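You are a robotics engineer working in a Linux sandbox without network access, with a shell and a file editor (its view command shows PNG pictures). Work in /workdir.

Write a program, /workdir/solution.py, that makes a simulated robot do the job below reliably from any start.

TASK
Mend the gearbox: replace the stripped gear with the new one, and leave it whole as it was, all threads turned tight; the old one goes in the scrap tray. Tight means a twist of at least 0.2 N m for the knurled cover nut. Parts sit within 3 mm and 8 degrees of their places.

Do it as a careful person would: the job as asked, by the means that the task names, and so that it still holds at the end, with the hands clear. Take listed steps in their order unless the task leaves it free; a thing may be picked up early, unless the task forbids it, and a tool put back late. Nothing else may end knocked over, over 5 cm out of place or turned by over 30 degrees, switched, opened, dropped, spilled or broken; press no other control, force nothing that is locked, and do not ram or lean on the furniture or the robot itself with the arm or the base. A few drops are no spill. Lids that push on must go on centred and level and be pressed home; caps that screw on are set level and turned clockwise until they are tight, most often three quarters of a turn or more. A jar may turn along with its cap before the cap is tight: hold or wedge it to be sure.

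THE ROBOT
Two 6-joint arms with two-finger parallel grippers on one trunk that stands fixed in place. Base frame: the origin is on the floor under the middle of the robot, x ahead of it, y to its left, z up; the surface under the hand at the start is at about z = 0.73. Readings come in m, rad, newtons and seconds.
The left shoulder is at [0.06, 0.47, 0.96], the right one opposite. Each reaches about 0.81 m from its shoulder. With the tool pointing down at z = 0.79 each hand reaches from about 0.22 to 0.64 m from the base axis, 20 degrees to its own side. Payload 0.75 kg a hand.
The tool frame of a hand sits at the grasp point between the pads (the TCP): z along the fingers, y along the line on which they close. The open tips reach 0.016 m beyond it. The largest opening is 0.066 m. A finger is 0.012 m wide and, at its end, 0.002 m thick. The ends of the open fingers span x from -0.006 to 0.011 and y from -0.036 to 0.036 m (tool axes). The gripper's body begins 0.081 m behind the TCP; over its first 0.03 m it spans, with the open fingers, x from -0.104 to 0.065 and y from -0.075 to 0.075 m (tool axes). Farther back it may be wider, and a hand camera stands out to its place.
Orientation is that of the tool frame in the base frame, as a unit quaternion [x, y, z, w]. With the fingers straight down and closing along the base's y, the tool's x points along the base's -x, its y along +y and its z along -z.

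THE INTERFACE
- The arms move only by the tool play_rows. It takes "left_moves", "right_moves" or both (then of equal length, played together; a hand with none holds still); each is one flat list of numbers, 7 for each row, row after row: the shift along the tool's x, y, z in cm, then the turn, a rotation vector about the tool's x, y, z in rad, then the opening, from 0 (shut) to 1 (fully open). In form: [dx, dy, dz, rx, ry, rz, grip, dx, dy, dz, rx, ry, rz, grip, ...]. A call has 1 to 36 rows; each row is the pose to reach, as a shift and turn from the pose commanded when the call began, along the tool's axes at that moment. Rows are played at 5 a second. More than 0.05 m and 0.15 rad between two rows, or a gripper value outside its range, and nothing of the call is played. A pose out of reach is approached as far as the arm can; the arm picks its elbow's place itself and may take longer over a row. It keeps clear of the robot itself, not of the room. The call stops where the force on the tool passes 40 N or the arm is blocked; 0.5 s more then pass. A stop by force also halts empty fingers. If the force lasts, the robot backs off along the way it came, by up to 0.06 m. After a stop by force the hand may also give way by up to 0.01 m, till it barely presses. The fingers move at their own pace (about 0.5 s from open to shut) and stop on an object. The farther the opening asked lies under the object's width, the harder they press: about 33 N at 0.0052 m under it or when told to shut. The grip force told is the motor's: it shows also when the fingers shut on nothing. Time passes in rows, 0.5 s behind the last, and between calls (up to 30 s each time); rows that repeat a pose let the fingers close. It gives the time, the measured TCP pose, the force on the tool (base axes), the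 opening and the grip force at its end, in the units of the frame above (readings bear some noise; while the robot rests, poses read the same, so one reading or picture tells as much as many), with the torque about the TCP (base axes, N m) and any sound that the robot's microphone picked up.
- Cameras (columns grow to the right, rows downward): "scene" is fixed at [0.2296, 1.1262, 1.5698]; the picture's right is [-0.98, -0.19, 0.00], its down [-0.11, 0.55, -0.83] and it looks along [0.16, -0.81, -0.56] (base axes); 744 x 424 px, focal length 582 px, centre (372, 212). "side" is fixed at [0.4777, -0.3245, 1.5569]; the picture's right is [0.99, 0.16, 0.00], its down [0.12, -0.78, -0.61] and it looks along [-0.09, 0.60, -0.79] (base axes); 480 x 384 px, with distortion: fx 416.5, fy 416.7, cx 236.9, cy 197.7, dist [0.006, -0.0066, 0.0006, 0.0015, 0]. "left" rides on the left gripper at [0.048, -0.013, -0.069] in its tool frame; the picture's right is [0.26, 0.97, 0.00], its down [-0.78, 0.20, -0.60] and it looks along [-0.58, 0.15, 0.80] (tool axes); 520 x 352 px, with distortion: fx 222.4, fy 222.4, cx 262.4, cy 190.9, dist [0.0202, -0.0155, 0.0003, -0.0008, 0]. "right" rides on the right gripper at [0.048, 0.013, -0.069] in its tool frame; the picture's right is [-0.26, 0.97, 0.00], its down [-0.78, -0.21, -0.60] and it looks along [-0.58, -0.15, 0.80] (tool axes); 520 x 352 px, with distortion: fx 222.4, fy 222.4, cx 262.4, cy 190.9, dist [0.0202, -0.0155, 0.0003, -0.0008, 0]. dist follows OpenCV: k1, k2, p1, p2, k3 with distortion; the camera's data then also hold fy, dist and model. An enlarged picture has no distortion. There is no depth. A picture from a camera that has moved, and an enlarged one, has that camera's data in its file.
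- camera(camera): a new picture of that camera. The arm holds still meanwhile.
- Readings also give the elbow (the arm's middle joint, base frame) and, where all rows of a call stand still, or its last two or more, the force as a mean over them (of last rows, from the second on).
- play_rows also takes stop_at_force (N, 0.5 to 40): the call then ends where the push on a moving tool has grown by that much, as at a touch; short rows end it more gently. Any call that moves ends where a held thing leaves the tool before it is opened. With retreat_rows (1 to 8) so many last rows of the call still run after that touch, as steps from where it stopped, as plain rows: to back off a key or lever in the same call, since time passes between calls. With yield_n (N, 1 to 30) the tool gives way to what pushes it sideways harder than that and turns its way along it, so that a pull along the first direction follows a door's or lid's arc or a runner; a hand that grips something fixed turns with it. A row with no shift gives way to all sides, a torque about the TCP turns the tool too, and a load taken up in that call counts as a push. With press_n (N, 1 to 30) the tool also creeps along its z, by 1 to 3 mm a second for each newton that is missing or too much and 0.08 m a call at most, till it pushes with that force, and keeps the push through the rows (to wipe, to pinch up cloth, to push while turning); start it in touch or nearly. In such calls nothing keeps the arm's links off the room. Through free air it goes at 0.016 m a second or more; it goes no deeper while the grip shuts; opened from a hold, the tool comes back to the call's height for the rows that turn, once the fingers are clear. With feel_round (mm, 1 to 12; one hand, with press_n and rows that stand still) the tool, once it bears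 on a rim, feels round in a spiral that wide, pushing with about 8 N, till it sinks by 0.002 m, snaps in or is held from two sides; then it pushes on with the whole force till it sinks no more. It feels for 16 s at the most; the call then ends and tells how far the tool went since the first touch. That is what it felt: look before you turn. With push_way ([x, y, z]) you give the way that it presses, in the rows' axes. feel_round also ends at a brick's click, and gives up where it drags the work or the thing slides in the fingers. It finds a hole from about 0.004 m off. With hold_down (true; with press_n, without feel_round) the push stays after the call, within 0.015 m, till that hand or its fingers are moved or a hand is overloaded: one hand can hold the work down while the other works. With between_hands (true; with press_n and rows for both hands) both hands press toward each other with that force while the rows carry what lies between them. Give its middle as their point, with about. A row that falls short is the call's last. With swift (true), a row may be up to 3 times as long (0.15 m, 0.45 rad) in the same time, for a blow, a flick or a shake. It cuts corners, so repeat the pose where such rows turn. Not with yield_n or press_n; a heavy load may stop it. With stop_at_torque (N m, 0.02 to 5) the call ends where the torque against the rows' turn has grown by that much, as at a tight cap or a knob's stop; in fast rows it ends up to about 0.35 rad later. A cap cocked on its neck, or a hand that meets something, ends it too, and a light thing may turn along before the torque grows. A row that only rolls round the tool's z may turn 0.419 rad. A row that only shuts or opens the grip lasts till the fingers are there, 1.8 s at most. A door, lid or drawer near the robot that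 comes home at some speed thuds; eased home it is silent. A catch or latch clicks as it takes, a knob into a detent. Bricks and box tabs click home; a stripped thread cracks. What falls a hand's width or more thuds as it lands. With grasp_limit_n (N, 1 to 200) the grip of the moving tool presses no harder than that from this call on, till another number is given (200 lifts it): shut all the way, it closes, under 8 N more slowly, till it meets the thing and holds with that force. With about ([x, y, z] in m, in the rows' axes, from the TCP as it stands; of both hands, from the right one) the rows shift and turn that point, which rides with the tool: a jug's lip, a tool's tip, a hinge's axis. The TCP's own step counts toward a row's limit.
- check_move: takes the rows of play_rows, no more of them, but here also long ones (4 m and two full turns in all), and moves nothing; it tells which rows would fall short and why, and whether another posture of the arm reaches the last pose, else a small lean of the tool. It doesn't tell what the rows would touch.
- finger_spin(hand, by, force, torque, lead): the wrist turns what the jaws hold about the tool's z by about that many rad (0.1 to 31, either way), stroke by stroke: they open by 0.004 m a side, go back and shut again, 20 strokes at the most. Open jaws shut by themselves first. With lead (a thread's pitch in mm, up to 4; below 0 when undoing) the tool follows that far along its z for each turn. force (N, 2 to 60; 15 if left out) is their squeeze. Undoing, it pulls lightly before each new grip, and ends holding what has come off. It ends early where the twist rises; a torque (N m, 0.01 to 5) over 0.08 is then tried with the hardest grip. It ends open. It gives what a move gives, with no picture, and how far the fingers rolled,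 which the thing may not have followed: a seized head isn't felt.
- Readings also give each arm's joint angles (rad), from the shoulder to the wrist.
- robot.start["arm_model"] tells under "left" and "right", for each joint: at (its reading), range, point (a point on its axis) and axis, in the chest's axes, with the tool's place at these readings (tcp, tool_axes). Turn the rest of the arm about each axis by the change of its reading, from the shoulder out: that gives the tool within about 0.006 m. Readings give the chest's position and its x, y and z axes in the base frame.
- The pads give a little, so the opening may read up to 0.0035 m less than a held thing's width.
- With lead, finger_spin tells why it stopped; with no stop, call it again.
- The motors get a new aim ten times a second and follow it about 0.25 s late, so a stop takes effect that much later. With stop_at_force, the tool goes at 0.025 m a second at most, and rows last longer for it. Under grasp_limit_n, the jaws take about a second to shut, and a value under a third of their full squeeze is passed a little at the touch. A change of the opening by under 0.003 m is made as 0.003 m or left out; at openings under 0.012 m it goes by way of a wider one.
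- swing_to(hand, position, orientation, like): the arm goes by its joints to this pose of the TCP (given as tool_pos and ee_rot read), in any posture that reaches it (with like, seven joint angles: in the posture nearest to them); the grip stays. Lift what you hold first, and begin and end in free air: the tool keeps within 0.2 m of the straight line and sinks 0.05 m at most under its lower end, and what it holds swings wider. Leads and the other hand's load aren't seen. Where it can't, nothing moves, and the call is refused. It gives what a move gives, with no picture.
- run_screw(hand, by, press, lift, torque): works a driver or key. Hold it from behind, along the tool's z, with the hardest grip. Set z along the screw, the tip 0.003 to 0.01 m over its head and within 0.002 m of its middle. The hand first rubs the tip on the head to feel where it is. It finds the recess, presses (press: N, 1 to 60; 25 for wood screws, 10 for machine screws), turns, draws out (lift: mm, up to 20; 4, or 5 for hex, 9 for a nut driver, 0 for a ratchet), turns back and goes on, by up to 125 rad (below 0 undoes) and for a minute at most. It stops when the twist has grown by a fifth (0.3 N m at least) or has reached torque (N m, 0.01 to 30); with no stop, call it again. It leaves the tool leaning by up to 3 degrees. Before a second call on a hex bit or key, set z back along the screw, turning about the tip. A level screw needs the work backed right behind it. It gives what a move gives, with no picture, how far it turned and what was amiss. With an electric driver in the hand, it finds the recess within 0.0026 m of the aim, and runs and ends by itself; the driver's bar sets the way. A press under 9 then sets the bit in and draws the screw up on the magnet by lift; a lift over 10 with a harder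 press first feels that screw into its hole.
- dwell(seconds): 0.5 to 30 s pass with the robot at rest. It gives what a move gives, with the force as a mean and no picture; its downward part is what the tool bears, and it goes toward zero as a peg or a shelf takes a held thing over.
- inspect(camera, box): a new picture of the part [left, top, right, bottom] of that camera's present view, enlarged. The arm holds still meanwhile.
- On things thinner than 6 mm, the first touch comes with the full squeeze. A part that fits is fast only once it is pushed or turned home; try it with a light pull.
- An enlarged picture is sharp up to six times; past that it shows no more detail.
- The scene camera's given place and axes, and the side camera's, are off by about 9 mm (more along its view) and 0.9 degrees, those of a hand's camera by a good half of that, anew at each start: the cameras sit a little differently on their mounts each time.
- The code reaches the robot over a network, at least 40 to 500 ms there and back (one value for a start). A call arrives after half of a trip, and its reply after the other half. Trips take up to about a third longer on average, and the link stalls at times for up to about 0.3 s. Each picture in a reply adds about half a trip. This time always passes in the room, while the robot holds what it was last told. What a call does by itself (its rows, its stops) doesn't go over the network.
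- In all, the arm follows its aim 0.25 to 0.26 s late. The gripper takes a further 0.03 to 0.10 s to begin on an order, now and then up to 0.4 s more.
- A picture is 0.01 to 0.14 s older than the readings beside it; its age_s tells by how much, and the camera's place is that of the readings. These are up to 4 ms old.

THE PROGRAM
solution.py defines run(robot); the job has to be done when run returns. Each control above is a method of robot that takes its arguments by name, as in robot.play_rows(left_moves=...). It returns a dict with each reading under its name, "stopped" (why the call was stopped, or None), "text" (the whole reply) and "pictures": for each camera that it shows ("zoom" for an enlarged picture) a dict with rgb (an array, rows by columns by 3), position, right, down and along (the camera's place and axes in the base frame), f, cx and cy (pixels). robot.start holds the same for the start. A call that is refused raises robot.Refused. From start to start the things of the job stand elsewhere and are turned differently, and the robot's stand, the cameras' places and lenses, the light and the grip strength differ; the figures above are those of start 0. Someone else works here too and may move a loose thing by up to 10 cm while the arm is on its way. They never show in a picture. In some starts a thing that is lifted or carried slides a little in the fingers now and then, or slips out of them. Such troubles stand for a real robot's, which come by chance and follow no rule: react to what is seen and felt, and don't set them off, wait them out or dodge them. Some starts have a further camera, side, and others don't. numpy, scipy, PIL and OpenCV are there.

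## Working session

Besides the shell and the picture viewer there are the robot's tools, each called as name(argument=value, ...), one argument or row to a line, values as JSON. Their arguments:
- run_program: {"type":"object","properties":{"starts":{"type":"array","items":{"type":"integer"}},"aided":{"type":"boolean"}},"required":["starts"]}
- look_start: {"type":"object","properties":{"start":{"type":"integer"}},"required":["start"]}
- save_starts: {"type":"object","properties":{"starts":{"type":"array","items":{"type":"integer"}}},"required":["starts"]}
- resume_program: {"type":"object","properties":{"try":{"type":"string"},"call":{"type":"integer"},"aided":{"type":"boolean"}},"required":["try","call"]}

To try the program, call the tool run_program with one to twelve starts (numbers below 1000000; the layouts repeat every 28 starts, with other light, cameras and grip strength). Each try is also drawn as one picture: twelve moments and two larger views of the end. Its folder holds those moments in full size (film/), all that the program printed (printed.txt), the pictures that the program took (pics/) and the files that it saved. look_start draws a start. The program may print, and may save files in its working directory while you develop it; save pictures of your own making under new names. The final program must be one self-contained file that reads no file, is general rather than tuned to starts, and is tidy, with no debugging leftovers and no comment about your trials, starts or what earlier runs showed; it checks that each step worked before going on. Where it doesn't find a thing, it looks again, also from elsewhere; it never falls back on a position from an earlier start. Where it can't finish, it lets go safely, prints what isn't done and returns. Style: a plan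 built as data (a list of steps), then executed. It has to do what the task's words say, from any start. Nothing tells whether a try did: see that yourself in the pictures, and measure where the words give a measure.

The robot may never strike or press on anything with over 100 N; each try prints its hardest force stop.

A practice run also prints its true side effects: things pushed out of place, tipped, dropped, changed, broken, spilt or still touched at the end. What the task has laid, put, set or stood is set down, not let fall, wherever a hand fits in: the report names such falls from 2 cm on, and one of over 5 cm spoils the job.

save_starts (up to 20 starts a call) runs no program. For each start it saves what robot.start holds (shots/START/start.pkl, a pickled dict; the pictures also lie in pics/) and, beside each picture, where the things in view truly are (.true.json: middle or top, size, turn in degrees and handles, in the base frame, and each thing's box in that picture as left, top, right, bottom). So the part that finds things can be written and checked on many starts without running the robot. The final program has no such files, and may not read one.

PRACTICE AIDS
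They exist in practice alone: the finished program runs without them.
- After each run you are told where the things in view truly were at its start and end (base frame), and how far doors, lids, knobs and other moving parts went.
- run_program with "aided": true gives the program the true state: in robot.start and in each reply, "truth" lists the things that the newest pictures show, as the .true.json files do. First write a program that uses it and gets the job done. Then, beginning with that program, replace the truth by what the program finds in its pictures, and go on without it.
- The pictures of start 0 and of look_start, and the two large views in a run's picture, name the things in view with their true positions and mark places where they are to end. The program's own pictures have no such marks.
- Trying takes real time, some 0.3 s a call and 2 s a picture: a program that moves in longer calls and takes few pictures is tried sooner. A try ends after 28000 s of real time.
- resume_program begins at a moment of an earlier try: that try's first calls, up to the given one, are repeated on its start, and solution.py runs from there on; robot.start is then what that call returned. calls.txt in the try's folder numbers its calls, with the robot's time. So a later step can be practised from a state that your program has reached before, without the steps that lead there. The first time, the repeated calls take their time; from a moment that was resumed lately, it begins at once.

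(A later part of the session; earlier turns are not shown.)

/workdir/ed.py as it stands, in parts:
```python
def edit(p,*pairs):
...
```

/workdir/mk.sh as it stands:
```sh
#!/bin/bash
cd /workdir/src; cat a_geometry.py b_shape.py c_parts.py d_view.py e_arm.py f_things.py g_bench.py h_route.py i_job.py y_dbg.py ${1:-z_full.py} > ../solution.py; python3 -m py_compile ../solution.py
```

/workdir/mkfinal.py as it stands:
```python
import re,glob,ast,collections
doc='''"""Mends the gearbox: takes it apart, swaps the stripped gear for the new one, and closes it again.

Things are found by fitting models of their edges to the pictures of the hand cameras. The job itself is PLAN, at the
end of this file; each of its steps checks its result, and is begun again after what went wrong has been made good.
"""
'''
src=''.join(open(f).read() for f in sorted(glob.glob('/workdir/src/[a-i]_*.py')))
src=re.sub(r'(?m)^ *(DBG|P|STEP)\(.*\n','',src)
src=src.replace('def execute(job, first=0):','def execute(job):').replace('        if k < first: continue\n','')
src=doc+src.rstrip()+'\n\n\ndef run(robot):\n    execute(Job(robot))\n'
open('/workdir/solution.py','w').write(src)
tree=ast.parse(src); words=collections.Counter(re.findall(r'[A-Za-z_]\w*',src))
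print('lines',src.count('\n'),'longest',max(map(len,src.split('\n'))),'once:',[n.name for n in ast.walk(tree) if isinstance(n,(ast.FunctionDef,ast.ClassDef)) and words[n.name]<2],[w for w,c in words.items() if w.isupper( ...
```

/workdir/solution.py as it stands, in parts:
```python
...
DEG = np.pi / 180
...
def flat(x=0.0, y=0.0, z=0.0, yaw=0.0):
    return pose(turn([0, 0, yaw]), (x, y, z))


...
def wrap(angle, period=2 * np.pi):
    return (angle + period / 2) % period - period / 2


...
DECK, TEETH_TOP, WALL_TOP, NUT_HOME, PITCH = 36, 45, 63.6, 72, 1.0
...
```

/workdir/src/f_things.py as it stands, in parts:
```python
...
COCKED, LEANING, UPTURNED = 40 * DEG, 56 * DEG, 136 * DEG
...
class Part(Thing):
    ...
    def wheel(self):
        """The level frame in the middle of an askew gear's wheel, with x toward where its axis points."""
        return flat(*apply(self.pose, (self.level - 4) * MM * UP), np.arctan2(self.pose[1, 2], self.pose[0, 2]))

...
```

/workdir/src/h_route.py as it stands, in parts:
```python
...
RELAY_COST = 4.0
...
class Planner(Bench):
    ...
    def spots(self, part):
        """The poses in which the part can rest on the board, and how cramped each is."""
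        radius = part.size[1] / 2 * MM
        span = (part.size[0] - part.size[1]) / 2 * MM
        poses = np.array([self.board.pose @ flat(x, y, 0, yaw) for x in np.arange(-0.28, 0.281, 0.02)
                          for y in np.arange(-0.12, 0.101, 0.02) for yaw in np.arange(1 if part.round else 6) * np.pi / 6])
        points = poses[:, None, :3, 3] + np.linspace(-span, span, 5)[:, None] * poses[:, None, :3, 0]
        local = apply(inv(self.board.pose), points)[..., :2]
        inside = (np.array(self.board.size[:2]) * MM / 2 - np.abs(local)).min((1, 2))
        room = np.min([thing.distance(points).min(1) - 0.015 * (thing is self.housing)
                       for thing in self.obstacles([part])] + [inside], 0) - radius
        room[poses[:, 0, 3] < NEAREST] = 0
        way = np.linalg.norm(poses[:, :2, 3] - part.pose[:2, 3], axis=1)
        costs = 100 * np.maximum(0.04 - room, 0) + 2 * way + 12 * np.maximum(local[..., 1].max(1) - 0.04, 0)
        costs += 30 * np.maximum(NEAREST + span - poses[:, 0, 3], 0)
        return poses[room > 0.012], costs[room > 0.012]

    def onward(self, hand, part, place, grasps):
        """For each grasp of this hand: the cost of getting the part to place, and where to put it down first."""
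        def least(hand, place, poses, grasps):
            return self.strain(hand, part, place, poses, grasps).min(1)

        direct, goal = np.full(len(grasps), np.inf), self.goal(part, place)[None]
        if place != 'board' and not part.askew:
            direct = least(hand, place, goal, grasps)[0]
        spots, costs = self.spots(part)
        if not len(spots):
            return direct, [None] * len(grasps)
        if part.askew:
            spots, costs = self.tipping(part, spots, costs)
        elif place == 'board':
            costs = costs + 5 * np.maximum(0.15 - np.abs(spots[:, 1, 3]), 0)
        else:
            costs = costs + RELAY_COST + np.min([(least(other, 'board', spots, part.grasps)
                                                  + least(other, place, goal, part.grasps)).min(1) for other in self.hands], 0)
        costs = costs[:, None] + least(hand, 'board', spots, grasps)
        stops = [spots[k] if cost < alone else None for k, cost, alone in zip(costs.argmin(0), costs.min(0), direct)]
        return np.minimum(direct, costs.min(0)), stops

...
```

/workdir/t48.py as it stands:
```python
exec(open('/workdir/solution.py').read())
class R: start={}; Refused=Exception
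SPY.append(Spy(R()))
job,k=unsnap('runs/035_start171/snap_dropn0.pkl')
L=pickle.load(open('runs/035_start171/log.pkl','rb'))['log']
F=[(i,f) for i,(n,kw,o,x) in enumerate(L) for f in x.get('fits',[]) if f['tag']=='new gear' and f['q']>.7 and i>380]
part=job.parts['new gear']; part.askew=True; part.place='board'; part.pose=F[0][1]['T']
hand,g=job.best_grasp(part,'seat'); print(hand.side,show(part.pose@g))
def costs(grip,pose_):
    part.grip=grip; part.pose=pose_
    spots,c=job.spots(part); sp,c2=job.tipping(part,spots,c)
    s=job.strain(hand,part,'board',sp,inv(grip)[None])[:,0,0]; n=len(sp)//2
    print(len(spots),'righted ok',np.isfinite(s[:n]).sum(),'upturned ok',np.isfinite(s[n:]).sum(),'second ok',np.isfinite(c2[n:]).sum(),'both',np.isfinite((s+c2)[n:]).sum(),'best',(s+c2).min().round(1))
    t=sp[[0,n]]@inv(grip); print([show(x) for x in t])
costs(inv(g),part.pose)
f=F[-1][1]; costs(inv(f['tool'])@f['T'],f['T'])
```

```bash
cd /workdir && ./mk.sh && python3 smoke.py 2>&1 | tail -3 && python3 mock.py 0 3 13 2>&1 | tail -5 | cut -c1-200; python3 t48.py | cut -c1-120; cat src/b_shape.py src/c_parts.py src/d_view.py
```

```text
smoke ok
0 314 112 803 6s >(0.43,0.43) | L cov >(0.54,0.26) | L out >(0.51,0.41) | L/10 str >tray | L new >S | L out >S | L cov >S | L nut >S
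The gearbox is mended.
3 319 112 837 5s >(0.30,0.19) | L cov >(0.31,0.04) | L out >(0.31,0.26) | R/28 str >tray | R/28 new >S | L out >S | L cov >S | L nut >S
The gearbox is mended.
13 358 122 911 8s >(0.42,0.33) | L cov >(0.40,0.23) | L out >(0.50,0.33) | L str >(0.35,-0.02) | R str >tray | R/10 new >(0.35,-0.02) | L new >S | L out >S | L cov >S | L nut >S
[304] left [481.9  87.3 772. ] yaw 0.0 tilt 28.0
[304] 83 righted ok 36 upturned ok 51 second ok 996 both 51 best 8.5
[304] ['[293.6 290.4 774.5] yaw 137.8 tilt 49.5', '[304.3 280.7 770.9] yaw 137.8 tilt 30.5']
[304] 83 righted ok 0 upturned ok 46 second ok 996 both 46 best 40.1
[304] ['[290.9 292.7 771.1] yaw 135.4 tilt 53.2', '[301.3 283.3 773.7] yaw 136.2 tilt 26.8']
# ---------------------------------------------------------------- edge models (built in mm, kept in m)

def circle(radius, centre=(0, 0), count=None):
    angles = np.linspace(0, 2 * np.pi, count or int(np.clip(radius * 6, 16, 48)), endpoint=False)
    return radius * np.c_[np.cos(angles), np.sin(angles)] + centre


def rectangle(a, b, centre=(0, 0), corner=0):
    outline = []
    for k, (i, j) in enumerate(((1, 1), (-1, 1), (-1, -1), (1, -1))):
        angles = (k + np.linspace(0, 1, 5 if corner else 1)) * np.pi / 2
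        outline.append(corner * np.c_[np.cos(angles), np.sin(angles)] + (i * (a - corner), j * (b - corner)))
    return np.vstack(outline) + centre


def toothed(count, flank, phase=0.0):
    """A gear's outline; flank lists (radius, half width) from a tooth's root to its tip."""
    radii, widths = np.array(flank, float).T
    angles = np.r_[-widths / radii, (widths / radii)[::-1]]
    angles = (angles + phase + np.arange(count)[:, None] * 2 * np.pi / count).ravel()
    return np.tile(np.r_[radii, radii[::-1]], count)[:, None] * np.c_[np.cos(angles), np.sin(angles)]


class Shape:
    """Sample points on a thing's edges, and upright solids that can hide them."""

    def __init__(self, period=2 * np.pi):
        self.period = period
        self.edges = np.zeros((0, 10))
        self.posts = np.zeros((0, 4))
        self.solids = []

    @property
    def points(self):
        return self.edges[:, :3]

    @property
    def middle(self):
        return (self.points.min(0) + self.points.max(0)) / 2

    def line(self, a, b, facing=(0, 0, 0), step=1.5, weight=1.0):
        a, b = np.array(a, float), np.array(b, float)
        length = np.linalg.norm(b - a)
        count = max(1, round(length / step))
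        points = a + (np.arange(count)[:, None] + 0.5) / count * (b - a)
        rest = [*(b - a) / length, *facing, weight * min(1, length / count)]
        self.edges = np.vstack([self.edges, np.c_[points * MM, np.tile(rest, (count, 1))]])

    def rim(self, outline, z, one_sided=False, **options):
        for a, b in zip(outline, np.roll(outline, -1, 0)):
            dx, dy = (b - a) / np.linalg.norm(b - a)
            self.line([*a, z], [*b, z], (dy, -dx, 0) if one_sided else (0, 0, 0), **options)

    def solid(self, outline, foot, top):
        low = outline.min(0) - 1
        mask = np.zeros(np.ceil((outline.max(0) + 1 - low) * 5).astype(int)[::-1], np.uint8)
        cv2.fillPoly(mask, [np.round((outline - low) * 80).astype(np.int32)], 1, shift=4)
        self.solids.append((cv2.erode(mask, np.ones((5, 5), np.uint8)) > 0, low * MM, foot * MM, top * MM))

    def prism(self, outline, foot, top, **options):
        self.rim(outline, top, **options)
        self.rim(outline, foot, one_sided=True, **options)
        self.solid(outline, foot, top)

    def post(self, radius, foot, top, centre=(0, 0)):
        """The two sides of an upright cylinder, wherever it is seen from."""
        heights = np.arange(foot + 0.7, top - 0.5, 1.2)
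        self.posts = np.vstack([self.posts, [np.array([*centre, z, radius]) * MM for z in heights]])

    def samples(self, eye):
        centres, radii = self.posts[:, :3], self.posts[:, 3:]
        towards = eye[:2] - centres[:, :2]
        bearing = np.arctan2(towards[:, 1], towards[:, 0])
        spread = np.arccos(np.minimum(radii[:, 0] / np.linalg.norm(towards, axis=1), 1))
        sides = [centres + radii * np.c_[np.cos(a), np.sin(a), 0 * a] for a in (bearing - spread, bearing + spread)]
        sides = np.c_[np.vstack(sides), np.tile([0, 0, 1, 0, 0, 0, 1], (2 * len(radii), 1))]
        return np.vstack([self.edges, sides])

    def hides(self, points, eye):
        hidden, rays = np.zeros(len(points), bool), eye - points
        rise = np.where(np.abs(rays[:, 2]) < 1e-6, 1e-6, rays[:, 2])
        for mask, low, foot, top in self.solids:
            a, b = (foot + 2e-4 - points[:, 2]) / rise, (top - 2e-4 - points[:, 2]) / rise
            enter, leave = np.maximum(np.minimum(a, b), 0.002), np.minimum(np.maximum(a, b), 1)
            k = np.nonzero((leave > enter) & ~hidden)[0]
            along = enter[k, None] + (leave - enter)[k, None] * np.linspace(0, 1, 9)
            cells = np.round((points[k, None, :2] + along[..., None] * rays[k, None, :2] - low) * 5000).astype(int)
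            cells = np.clip(cells, 0, np.array(mask.shape[::-1]) - 1)
            hidden[k] = mask[cells[..., 1], cells[..., 0]].any(1)
        return hidden


# ---------------------------------------------------------------- the parts (mm, from each one's foot)

BOARD_Z, TRAY_FLOOR = 0.742, 4
SHAFT_X, SIDE_TIP, MIDDLE_TIP = 36.15, 70.4, 82.4
DECK, TEETH_TOP, WALL_TOP, NUT_HOME, PITCH = 36, 45, 63.6, 72, 1.0
PAD = np.array([2.5, 0, 11]) * MM
WHEEL_FLANK = [(21.62, 1.57), (23, 1.6), (24.3, 1.24), (25.82, 0.44)]
PINION_FLANK = [(9.6, 1.55), (11, 1.56), (12.3, 1.21), (13.74, 0.42)]
FINGER_HULLS = [
    [(8.1, 0, 16.5), (-1.7, 0, 16.1), (8.1, 1.6, 16.5), (-1.7, 1.6, 16.1),
     (19, 6, -40), (19, 27, -40), (-25, 6.5, -50), (-25, 30, -50)],
    [(19, 5.5, -40), (19, 30, -40), (25, 7, -46), (25, 33, -46), (29, 7, -52), (29, 35, -52),
     (29, 7.5, -59), (29, 37, -59), (22, 8, -62), (22, 37, -62), (-20, 7, -52), (-20, 33, -52)]]


def finger_shape(gap):
    shape = Shape()
    for side in (-1, 1):
        for a, b, weight in (((8.1, 0.06, 16.45), (-1.7, -0.06, 16.1), 2),
                             ((8.1, 0.06, 16.45), (8.1, 1.63, 16.45), 2),
                             ((-1.7, -0.06, 16.1), (-17.8, 4.43, -28.63), 2),
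                             ((8.1, 1.63, 16.45), (15.9, 18.9, -22.31), 2),
                             ((8.1, 0.06, 16.45), (14.3, 3.55, -15.85), 0.6),
                             ((1.9, 1.85, -1.4), (-8.4, 4.73, -30.3), 1),
                             ((1.9, 1.85, -1.4), (6.03, 4.16, -23.08), 1)):
            ends = (np.array([a, b]) + (0, gap / 2, 0)) * (1, side, 1)
            shape.line(*ends, step=0.7, weight=weight)
    return shape


def hub(shape, foot, top, centre=(0, 0)):
    shape.rim(circle(7.05, centre), top)
    shape.post(7.05, foot, top, centre)
    shape.solid(circle(7.05, centre), foot, top)


@lru_cache(None)
def housing_shape(mounted):
    """The housing, with those parts on it that are named in mounted."""
    shape = Shape()
    shape.rim(rectangle(76, 35), 36)
    for side in (-1, 1):
        wall = rectangle(4.6, 19.85, (side * 69.6, 0))
        shape.prism(wall, DECK, WALL_TOP)
        for corner in wall:
            shape.line([*corner, 37], [*corner, 63])
    hub(shape, 46, 63.1, (-SHAFT_X, 0))
    shape.solid(circle(13.7, (-SHAFT_X, 0)), 37, 45)
    for name, x, wheel in (('middle', 0, 37), ('output', SHAFT_X, 46.5)):
        if name in mounted:
            shape.solid(circle(25, (x, 0)), wheel, wheel + 8)
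            hub(shape, 56, 63, (x, 0))
        else:
            shape.rim(circle(6, (x, 0)), 37)
            shape.post(3, 38, 64, (x, 0))
    if 'cover' in mounted:
        shape.rim(rectangle(74.1, 19, corner=5), 72)
        shape.rim(rectangle(74.1, 19, corner=5), 64, one_sided=True)
        for side in (-1, 1):
            shape.rim(circle(3.6, (side * SHAFT_X, 0)), 72)
    else:
        for x, top in ((-SHAFT_X, SIDE_TIP), (0, MIDDLE_TIP), (SHAFT_X, SIDE_TIP)):
            shape.rim(circle(1.92, (x, 0)), top)
            shape.post(3, 64, top - 1.5, (x, 0))
            shape.solid(circle(3, (x, 0)), 36, top - 1.2)
    if 'nut' in mounted:
        shape.solid(circle(13), 77, 92)
    return shape


@lru_cache(None)
def nut_shape():
    shape = Shape(15 * DEG)
    shape.prism(circle(1, count=48) * np.tile([13, 12.3], 24)[:, None], 5, 15, step=0.85)
    shape.rim(circle(3.35), 15)
    return shape


@lru_cache(None)
def motor_pinion_shape():
    shape = Shape(30 * DEG)
    shape.prism(toothed(12, PINION_FLANK), 0, 8)
    hub(shape, 8, 26)
    shape.solid(circle(3), 26, 33)
    return shape


@lru_cache(None)
def cover_shape():
    """Its ends count most: they alone tell one of its holes from the next."""
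    shape = Shape(np.pi)
    for z, weight in ((8, 1), (0, 0.5)):
        shape.rim(rectangle(74.1, 19, corner=5), z, weight=weight / 2)
        for x in (-SHAFT_X, 0, SHAFT_X):
            shape.rim(circle(3.6, (x, 0)), z, weight=weight * 1.4)
    shape.edges[np.abs(shape.points[:, 0]) > 70 * MM, 9] *= 3
    return shape


@lru_cache(None)
def tray_shape():
    """Only its silhouette: the rim on the far side and the foot on the near side."""
    shape = Shape(np.pi)
    shape.rim(rectangle(42, 54.5, corner=8)[::-1], 21, one_sided=True)
    shape.rim(rectangle(40, 52.5, corner=8), 0.5, one_sided=True)
    return shape


@lru_cache(None)
def middle_gear_shape():
    shape = Shape(30 * DEG)
    shape.prism(toothed(24, WHEEL_FLANK), 0, 8)
    shape.prism(toothed(12, PINION_FLANK, 7.5 * DEG), 8, 18)
    hub(shape, 18, 26)
    for z in (0, 26):
        shape.rim(circle(3.15), z)
    return shape


@lru_cache(None)
def output_gear_shape():
    shape = Shape(15 * DEG)
    shape.prism(toothed(24, WHEEL_FLANK), 9.6, 17.45)
    hub(shape, 17.5, 26)
    shape.rim(circle(3.15), 26)
    return shape


# ---------------------------------------------------------------- fitting edge models to a picture

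def camera_pose(picture):
    axes = np.c_[picture['right'], picture['down'], picture['along']]
    return pose(Rotation.from_matrix(axes).as_matrix(), picture['position'])


class View:
    """A picture without distortion, taken from the pose eye."""

    def __init__(self, picture, eye):
        self.rgb, self.eye, self.f = picture['rgb'], eye, picture['f']
        self.centre = np.array([picture['cx'], picture['cy']]) - 0.5
        self.size = np.array(self.rgb.shape[1::-1])
        self.blocked = np.zeros(self.rgb.shape[:2], np.uint8)
        self.trace(np.sqrt(self.rgb.astype(np.float32) + 12) * 20)

    def tint(self, colour):
        return np.log(self.rgb + np.float32(20)) @ np.float32(colour)

    def trace_only(self, colour):
        """Keep only the outlines of what has this colour."""
        self.trace(np.dstack([40 * np.clip(self.tint(colour), 0.25, 0.6)] * 3))

    def trace(self, image):
        self.image = cv2.GaussianBlur(image, (0, 0), 0.8)
        smooth = cv2.GaussianBlur(self.image, (0, 0), 0.8)
        gx, gy = cv2.Sobel(smooth, cv2.CV_32F, 1, 0) / 8, cv2.Sobel(smooth, cv2.CV_32F, 0, 1) / 8
        a, b = (gx * gx - gy * gy).mean(2), (2 * gx * gy).mean(2)
        slope, way = np.sqrt(np.hypot(a, b)), np.arctan2(b, a) / 2
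        grid = np.dstack(np.meshgrid(*map(np.arange, self.size)))
        beside = [self.sample(slope, grid + k * np.dstack([np.cos(way), np.sin(way)])) for k in (-1, 1)]
        self.noise = max(0.25, float(np.median(slope)))
        ridge = (slope >= np.maximum(*beside)) * np.clip((slope / self.noise - 1.5) / 4, 0, 1)
        self.ridges = np.dstack([ridge * np.cos(2 * way), ridge * np.sin(2 * way)]).astype(np.float32)

    @staticmethod
    def sample(image, pixels):
        return cv2.remap(image, pixels.astype(np.float32), None, cv2.INTER_LINEAR, borderMode=cv2.BORDER_REPLICATE)

    def project(self, points):
        local = apply(inv(self.eye), points)
        return self.centre + self.f * local[..., :2] / np.maximum(local[..., 2:], 1e-3)

    def block(self, points, margin=7):
        """Leave out the part of the picture that lies within the outline of these points."""
        outline = cv2.convexHull(np.clip(self.project(points), -3e3, 3e3).astype(np.int32))
        cv2.fillConvexPoly(self.blocked, outline, 1)
        cv2.polylines(self.blocked, [outline], True, 1, margin)

    def shows(self, pixels):
        return (pixels > 2).all(2) & (pixels < self.size - 3).all(2) & (self.sample(self.blocked, pixels) == 0)

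    def shown(self, shape, T):
        """The edge samples in sight: points, pixels, normals in the picture, pixels per metre, weights."""
        eye = apply(inv(T), self.eye[:3, 3])
        edges = shape.samples(eye)
        rays = eye - edges[:, :3]
        rays /= np.linalg.norm(rays, axis=1)[:, None]
        local = apply(inv(self.eye) @ T, edges[:, :3])
        pixels = self.project(apply(T, edges[:, :3]))
        good = (local[:, 2] > 0.02) & (pixels > 3).all(1) & (pixels < self.size - 4).all(1)
        good &= ~edges[:, 6:9].any(1) | ((edges[:, 6:9] * rays).sum(1) > 0.08) | (rays[:, 2] < -0.08)
        good &= np.abs((edges[:, 3:6] * rays).sum(1)) < 0.985
        k = np.nonzero(good)[0]
        k = k[self.blocked[pixels[k, 1].astype(int), pixels[k, 0].astype(int)] == 0]
        k = k[~shape.hides(edges[k, :3], eye)]
        local, ways = local[k], edges[k, 3:6] @ (self.eye[:3, :3].T @ T[:3, :3]).T
        tangents = ways[:, :2] * local[:, 2:] - local[:, :2] * ways[:, 2:]
        normals = tangents[:, ::-1] * (-1, 1) / (np.linalg.norm(tangents, axis=1)[:, None] + 1e-12)
        gains = np.c_[normals, -(normals * local[:, :2]).sum(1) / local[:, 2]] * self.f / local[:, 2:]
        return apply(T, edges[k, :3]), pixels[k], normals, gains @ self.eye[:3, :3].T, edges[k, 9]

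    def seek(self, pixels, normals, reach):
        """How far along its normal each sample's edge lies in the picture, and how clear it is."""
        steps = np.arange(-reach - 1.5, reach + 1.6, 0.5)
        tangents = normals[:, ::-1] * (1, -1)
        lanes = [self.sample(self.image, (pixels + k * tangents)[:, None] + steps[:, None] * normals[:, None])
                 for k in (-1, 0, 1)]
        profile = sum(lanes) / 3
        across = np.sqrt(((profile[:, 2:] - profile[:, :-2]) ** 2).mean(2))
        along = np.sqrt(((lanes[2] - lanes[0])[:, 2:-2] ** 2).mean(2)) / 2
        a, b, c = across[:, :-2], across[:, 1:-1], across[:, 2:]
        peak = (b >= a) & (b > c) & (along < 0.7 * b)
        offsets = np.where(peak, steps[2:-2] + 0.25 * (a - c) / np.minimum(a - 2 * b + c, -1e-6), 0)
        clarity = peak * np.clip((b / self.noise - 1.5) / 5, 0, 1)
        merit = clarity * np.sqrt(b / (b.max(1, keepdims=True) + 1e-6)) * np.exp(-0.5 * (offsets / (0.6 * reach)) ** 2)
        best = np.arange(len(pixels)), merit.argmax(1)
        return offsets[best], clarity[best]

    def refine(self, shape, T, doubt, reaches=(7, 5, 4, 3, 2, 2)):
        """The pose near T that fits best, and the share of its edges that the picture bears out.

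        doubt is how far T may be off: sideways, in height, in tilt and in yaw.
        """
        prior, stiffness = T, np.diag(np.array(doubt, float)[[0, 0, 1, 2, 2, 3]] ** -2)
        for reach in reaches:
            points, pixels, normals, gains, weights = self.shown(shape, T)
            if weights.sum() < 20:
                return T, 0.0
            offsets, clarity = self.seek(pixels, normals, reach)
            middle = apply(T, shape.middle)
            J = np.c_[gains, np.cross(points - middle, gains)]
            back = np.r_[apply(prior, shape.middle) - middle, turn_vector(prior[:3, :3] @ T[:3, :3].T)]
            x = np.zeros(6)
            for k in range(6):
                w = 0.3 * weights * clarity / (1 + ((offsets - J @ x) / max(0.5, reach / (2 + k))) ** 2)
                x = np.linalg.solve(J.T @ (w[:, None] * J) + stiffness, J.T @ (w * offsets) + stiffness @ back)
            R = turn(x[3:])
            T = pose(R, middle - R @ middle + x[:3]) @ T
        return T, float(np.average(clarity * np.exp(-0.5 * (offsets - J @ x) ** 2), weights=weights))

    def locate(self, shape, guesses, reach, doubt, keep=6):
        """Slide each guess about on its level by up to reach (m) and refine those that match best."""
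        pixel = np.linalg.norm(apply(guesses[0], shape.middle) - self.eye[:3, 3]) / self.f
        step = max(2 * pixel, reach / 25)
        steps = np.arange(-int(reach / step) - 1, int(reach / step) + 2) * step
        shifts = np.array([(x, y, 0) for x in steps for y in steps])
        ridges = cv2.GaussianBlur(self.ridges * (self.blocked == 0)[..., None], (0, 0), step / pixel)
        matches = []
        for T in guesses:
            points, _, normals, _, weights = self.shown(shape, T)
            if weights.sum() < 20:
                continue
            k = slice(None, None, 1 + len(points) // 250)
            doubled = np.c_[normals[:, 0] ** 2 - normals[:, 1] ** 2, 2 * normals.prod(1)] * weights[:, None]
            scores = np.tensordot(self.sample(ridges, self.project(points[k] + shifts[:, None])), doubled[k])
            peaks = np.nonzero(scores >= cv2.dilate(scores.reshape(len(steps), -1), np.ones((5, 5))).ravel())[0]
            matches += [(scores[i] / weights[k].sum(), flat(*shifts[i]) @ T)
                        for i in peaks[np.argsort(-scores[peaks])[:2]]]
        matches.sort(key=lambda match: -match[0])
        fits = [self.refine(shape, T, doubt) for T in [guesses[0]] + [T for _, T in matches[:keep]]]
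        return max(fits, key=lambda fit: fit[1])
```

```bash
cd /workdir && cp -r src dev/src_036 && python3 mkfinal.py && python3 -m pyflakes solution.py 2>/dev/null; python3 -m py_compile solution.py && awk 'length>120{n++} END{print n" lines over 120"}' solution.py; grep -n "open(\|truth\|DBG\|pickle\|start[0-9]" solution.py; head -8 solution.py; tail -32 solution.py; cat smoke.py | head -30
```

```text
lines 1756 longest 127 once: [] ['INTER_LINEAR', 'BORDER_REPLICATE', 'TM_CCORR']
8 lines over 120
"""Mends the gearbox: takes it apart, swaps the stripped gear for the new one, and closes it again.

Things are found by fitting models of their edges to the pictures of the hand cameras. The job itself is PLAN, at the
end of this file; each of its steps checks its result, and is begun again after what went wrong has been made good.
"""
from dataclasses import dataclass
from functools import lru_cache

]
RETREAT = [Job.free_fingers, Job.put_aside, Job.let_down, Job.withdraw]


def attempt(job, step, arguments=(), tries=8):
    """Do a step, making good what went wrong before each new try; gives the last trouble if all fail."""
    last = None
    for _ in range(tries):
        try:
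            if last:
                job.recover()
            step(job, *arguments)
            return None
        except (Trouble, ArithmeticError, ValueError) as trouble:
            last = trouble
            print(f'Trouble: {trouble}')
    return last


def execute(job):
    for k, (what, step, *arguments) in enumerate(PLAN):
        trouble = attempt(job, step, arguments)
        if trouble:
            print(f'Gave up at "{what}": {trouble}. Not done: ' + '; '.join(later[0] for later in PLAN[k:-1]))
            for move in RETREAT:
                attempt(job, move, tries=1)
            return
    print('The gearbox is mended.')


def run(robot):
    execute(Job(robot))
# replays the replies of an old run into solution.py (module not importable, as on the robot) to catch crashes early
import pickle,sys,os,cv2,numpy as np
d=pickle.load(open('/workdir/runs/020_start28/log.pkl','rb'))
class Done(BaseException): pass
class R:
    class Refused(Exception): pass
    start=d['start']; k=0
    def __getattr__(s,name):
        def call(**kw):
            if R.k>=4: raise Done
            n,_,o,_=d['log'][R.k]; R.k+=1; o=dict(o)
            if o.get('pictures'): o['pictures']={k:{**p,'rgb':cv2.imdecode(p['rgb'],1)} for k,p in o['pictures'].items()}
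            return o
        return call
os.makedirs('/tmp/smoke',exist_ok=True); os.chdir('/tmp/smoke')
import types; m=types.ModuleType('sol'); sys.modules['sol']=m; exec(compile(open('/workdir/solution.py').read(),'solution.py','exec'),m.__dict__); del sys.modules['sol']
try: m.run(R())
except Done: print('smoke ok')
```

```bash
cd /workdir && awk 'length>120{print NR": "$0}' solution.py
```

```text
678:         """From start, screw clockwise round the upright through centre, aiming lower by bear (mm) to keep it pressed."""
856:         return wrap(np.arange(0, 180, 6) * DEG, np.pi) if self.silhouette else np.array([0, -4, 4, -8, 8, -12, 12]) * DEG
867:         """Its likeliest poses at this height, within reach (m) of centre and under these points, with scores up to 1."""
927:         """The poses of the tool that hold it, in its own frame. Slanted at an askew gear, the camera faces its wheel."""
944:         slants = [(0, LEANING)] + [(0, UPTURNED)] * (self.slot == 'middle') + [(DECK, COCKED), (55, COCKED)] * on_housing
1114:         """Whether a missing thing can be at T: by the board, within no other, and not looked for there twice in vain."""
1281:                           for y in np.arange(-0.12, 0.101, 0.02) for yaw in np.arange(1 if part.round else 6) * np.pi / 6])
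1310:                                                   + least(other, place, goal, part.grasps)).min(1) for other in self.hands], 0)
```

```bash
cd /workdir && python3 - <<'E'
from ed import edit
edit('e_arm.py',('"""From start, screw clockwise round the upright through centre, aiming lower by bear (mm) to keep it pressed."""','"""From start, screw clockwise round the upright through centre, aiming lower by bear (mm) to press on it."""'))
edit('f_things.py',("""        return wrap(np.arange(0, 180, 6) * DEG, np.pi) if self.silhouette else np.array([0, -4, 4, -8, 8, -12, 12]) * DEG
""","""        if self.silhouette:
            return wrap(np.arange(0, 180, 6) * DEG, np.pi)
        return np.array([0, -4, 4, -8, 8, -12, 12]) * DEG
"""),
('"""Its likeliest poses at this height, within reach (m) of centre and under these points, with scores up to 1."""','"""Its likeliest poses at this height, within reach (m) of centre and under these points, with their scores."""'),
('"""The poses of the tool that hold it, in its own frame. Slanted at an askew gear, the camera faces its wheel."""','"""The tool\'s poses that hold it, in its own frame. Slanted at an askew gear, the camera faces its wheel."""'),
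("""        slants = [(0, LEANING)] + [(0, UPTURNED)] * (self.slot == 'middle') + [(DECK, COCKED), (55, COCKED)] * on_housing
""","""        slants = [(0, LEANING)] + [(0, UPTURNED)] * (self.slot == 'middle')
        slants += [(DECK, COCKED), (55, COCKED)] * on_housing
"""))
edit('g_bench.py',('"""Whether a missing thing can be at T: by the board, within no other, and not looked for there twice in vain."""','"""Whether a missing thing can be at T: by the board, within no other, and not sought there twice in vain."""'))
edit('h_route.py',("""        poses = np.array([self.board.pose @ flat(x, y, 0, yaw) for x in np.arange(-0.28, 0.281, 0.02)
                          for y in np.arange(-0.12, 0.101, 0.02) for yaw in np.arange(1 if part.round else 6) * np.pi / 6])
""","""        yaws = np.arange(1 if part.round else 6) * np.pi / 6
        poses = np.array([self.board.pose @ flat(x, y, 0, yaw) for x in np.arange(-0.28, 0.281, 0.02)
                          for y in np.arange(-0.12, 0.101, 0.02) for yaw in yaws])
"""),
("""            costs = costs + RELAY_COST + np.min([(least(other, 'board', spots, part.grasps)
                                                  + least(other, place, goal, part.grasps)).min(1) for other in self.hands], 0)
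""","""            relays = [least(other, 'board', spots, part.grasps) + least(other, place, goal, part.grasps)
                      for other in self.hands]
            costs = costs + RELAY_COST + np.min(relays, (0, 2))
"""))
E
./mk.sh && python3 mock.py 0 3 13 2>&1 | tail -6 | cut -c1-200; rm -rf dev/src_036; cp -r src dev/src_036; python3 mkfinal.py && python3 smoke.py; cp solution.py dev/final_036.py
```

```text
The gearbox is mended.
0 314 112 803 6s >(0.43,0.43) | L cov >(0.54,0.26) | L out >(0.51,0.41) | L/10 str >tray | L new >S | L out >S | L cov >S | L nut >S
The gearbox is mended.
3 319 112 837 6s >(0.30,0.19) | L cov >(0.31,0.04) | L out >(0.31,0.26) | R/28 str >tray | R/28 new >S | L out >S | L cov >S | L nut >S
The gearbox is mended.
13 358 122 911 8s >(0.42,0.33) | L cov >(0.40,0.23) | L out >(0.50,0.33) | L str >(0.35,-0.02) | R str >tray | R/10 new >(0.35,-0.02) | L new >S | L out >S | L cov >S | L nut >S
lines 1761 longest 120 once: [] ['INTER_LINEAR', 'BORDER_REPLICATE', 'TM_CCORR']
smoke ok
```

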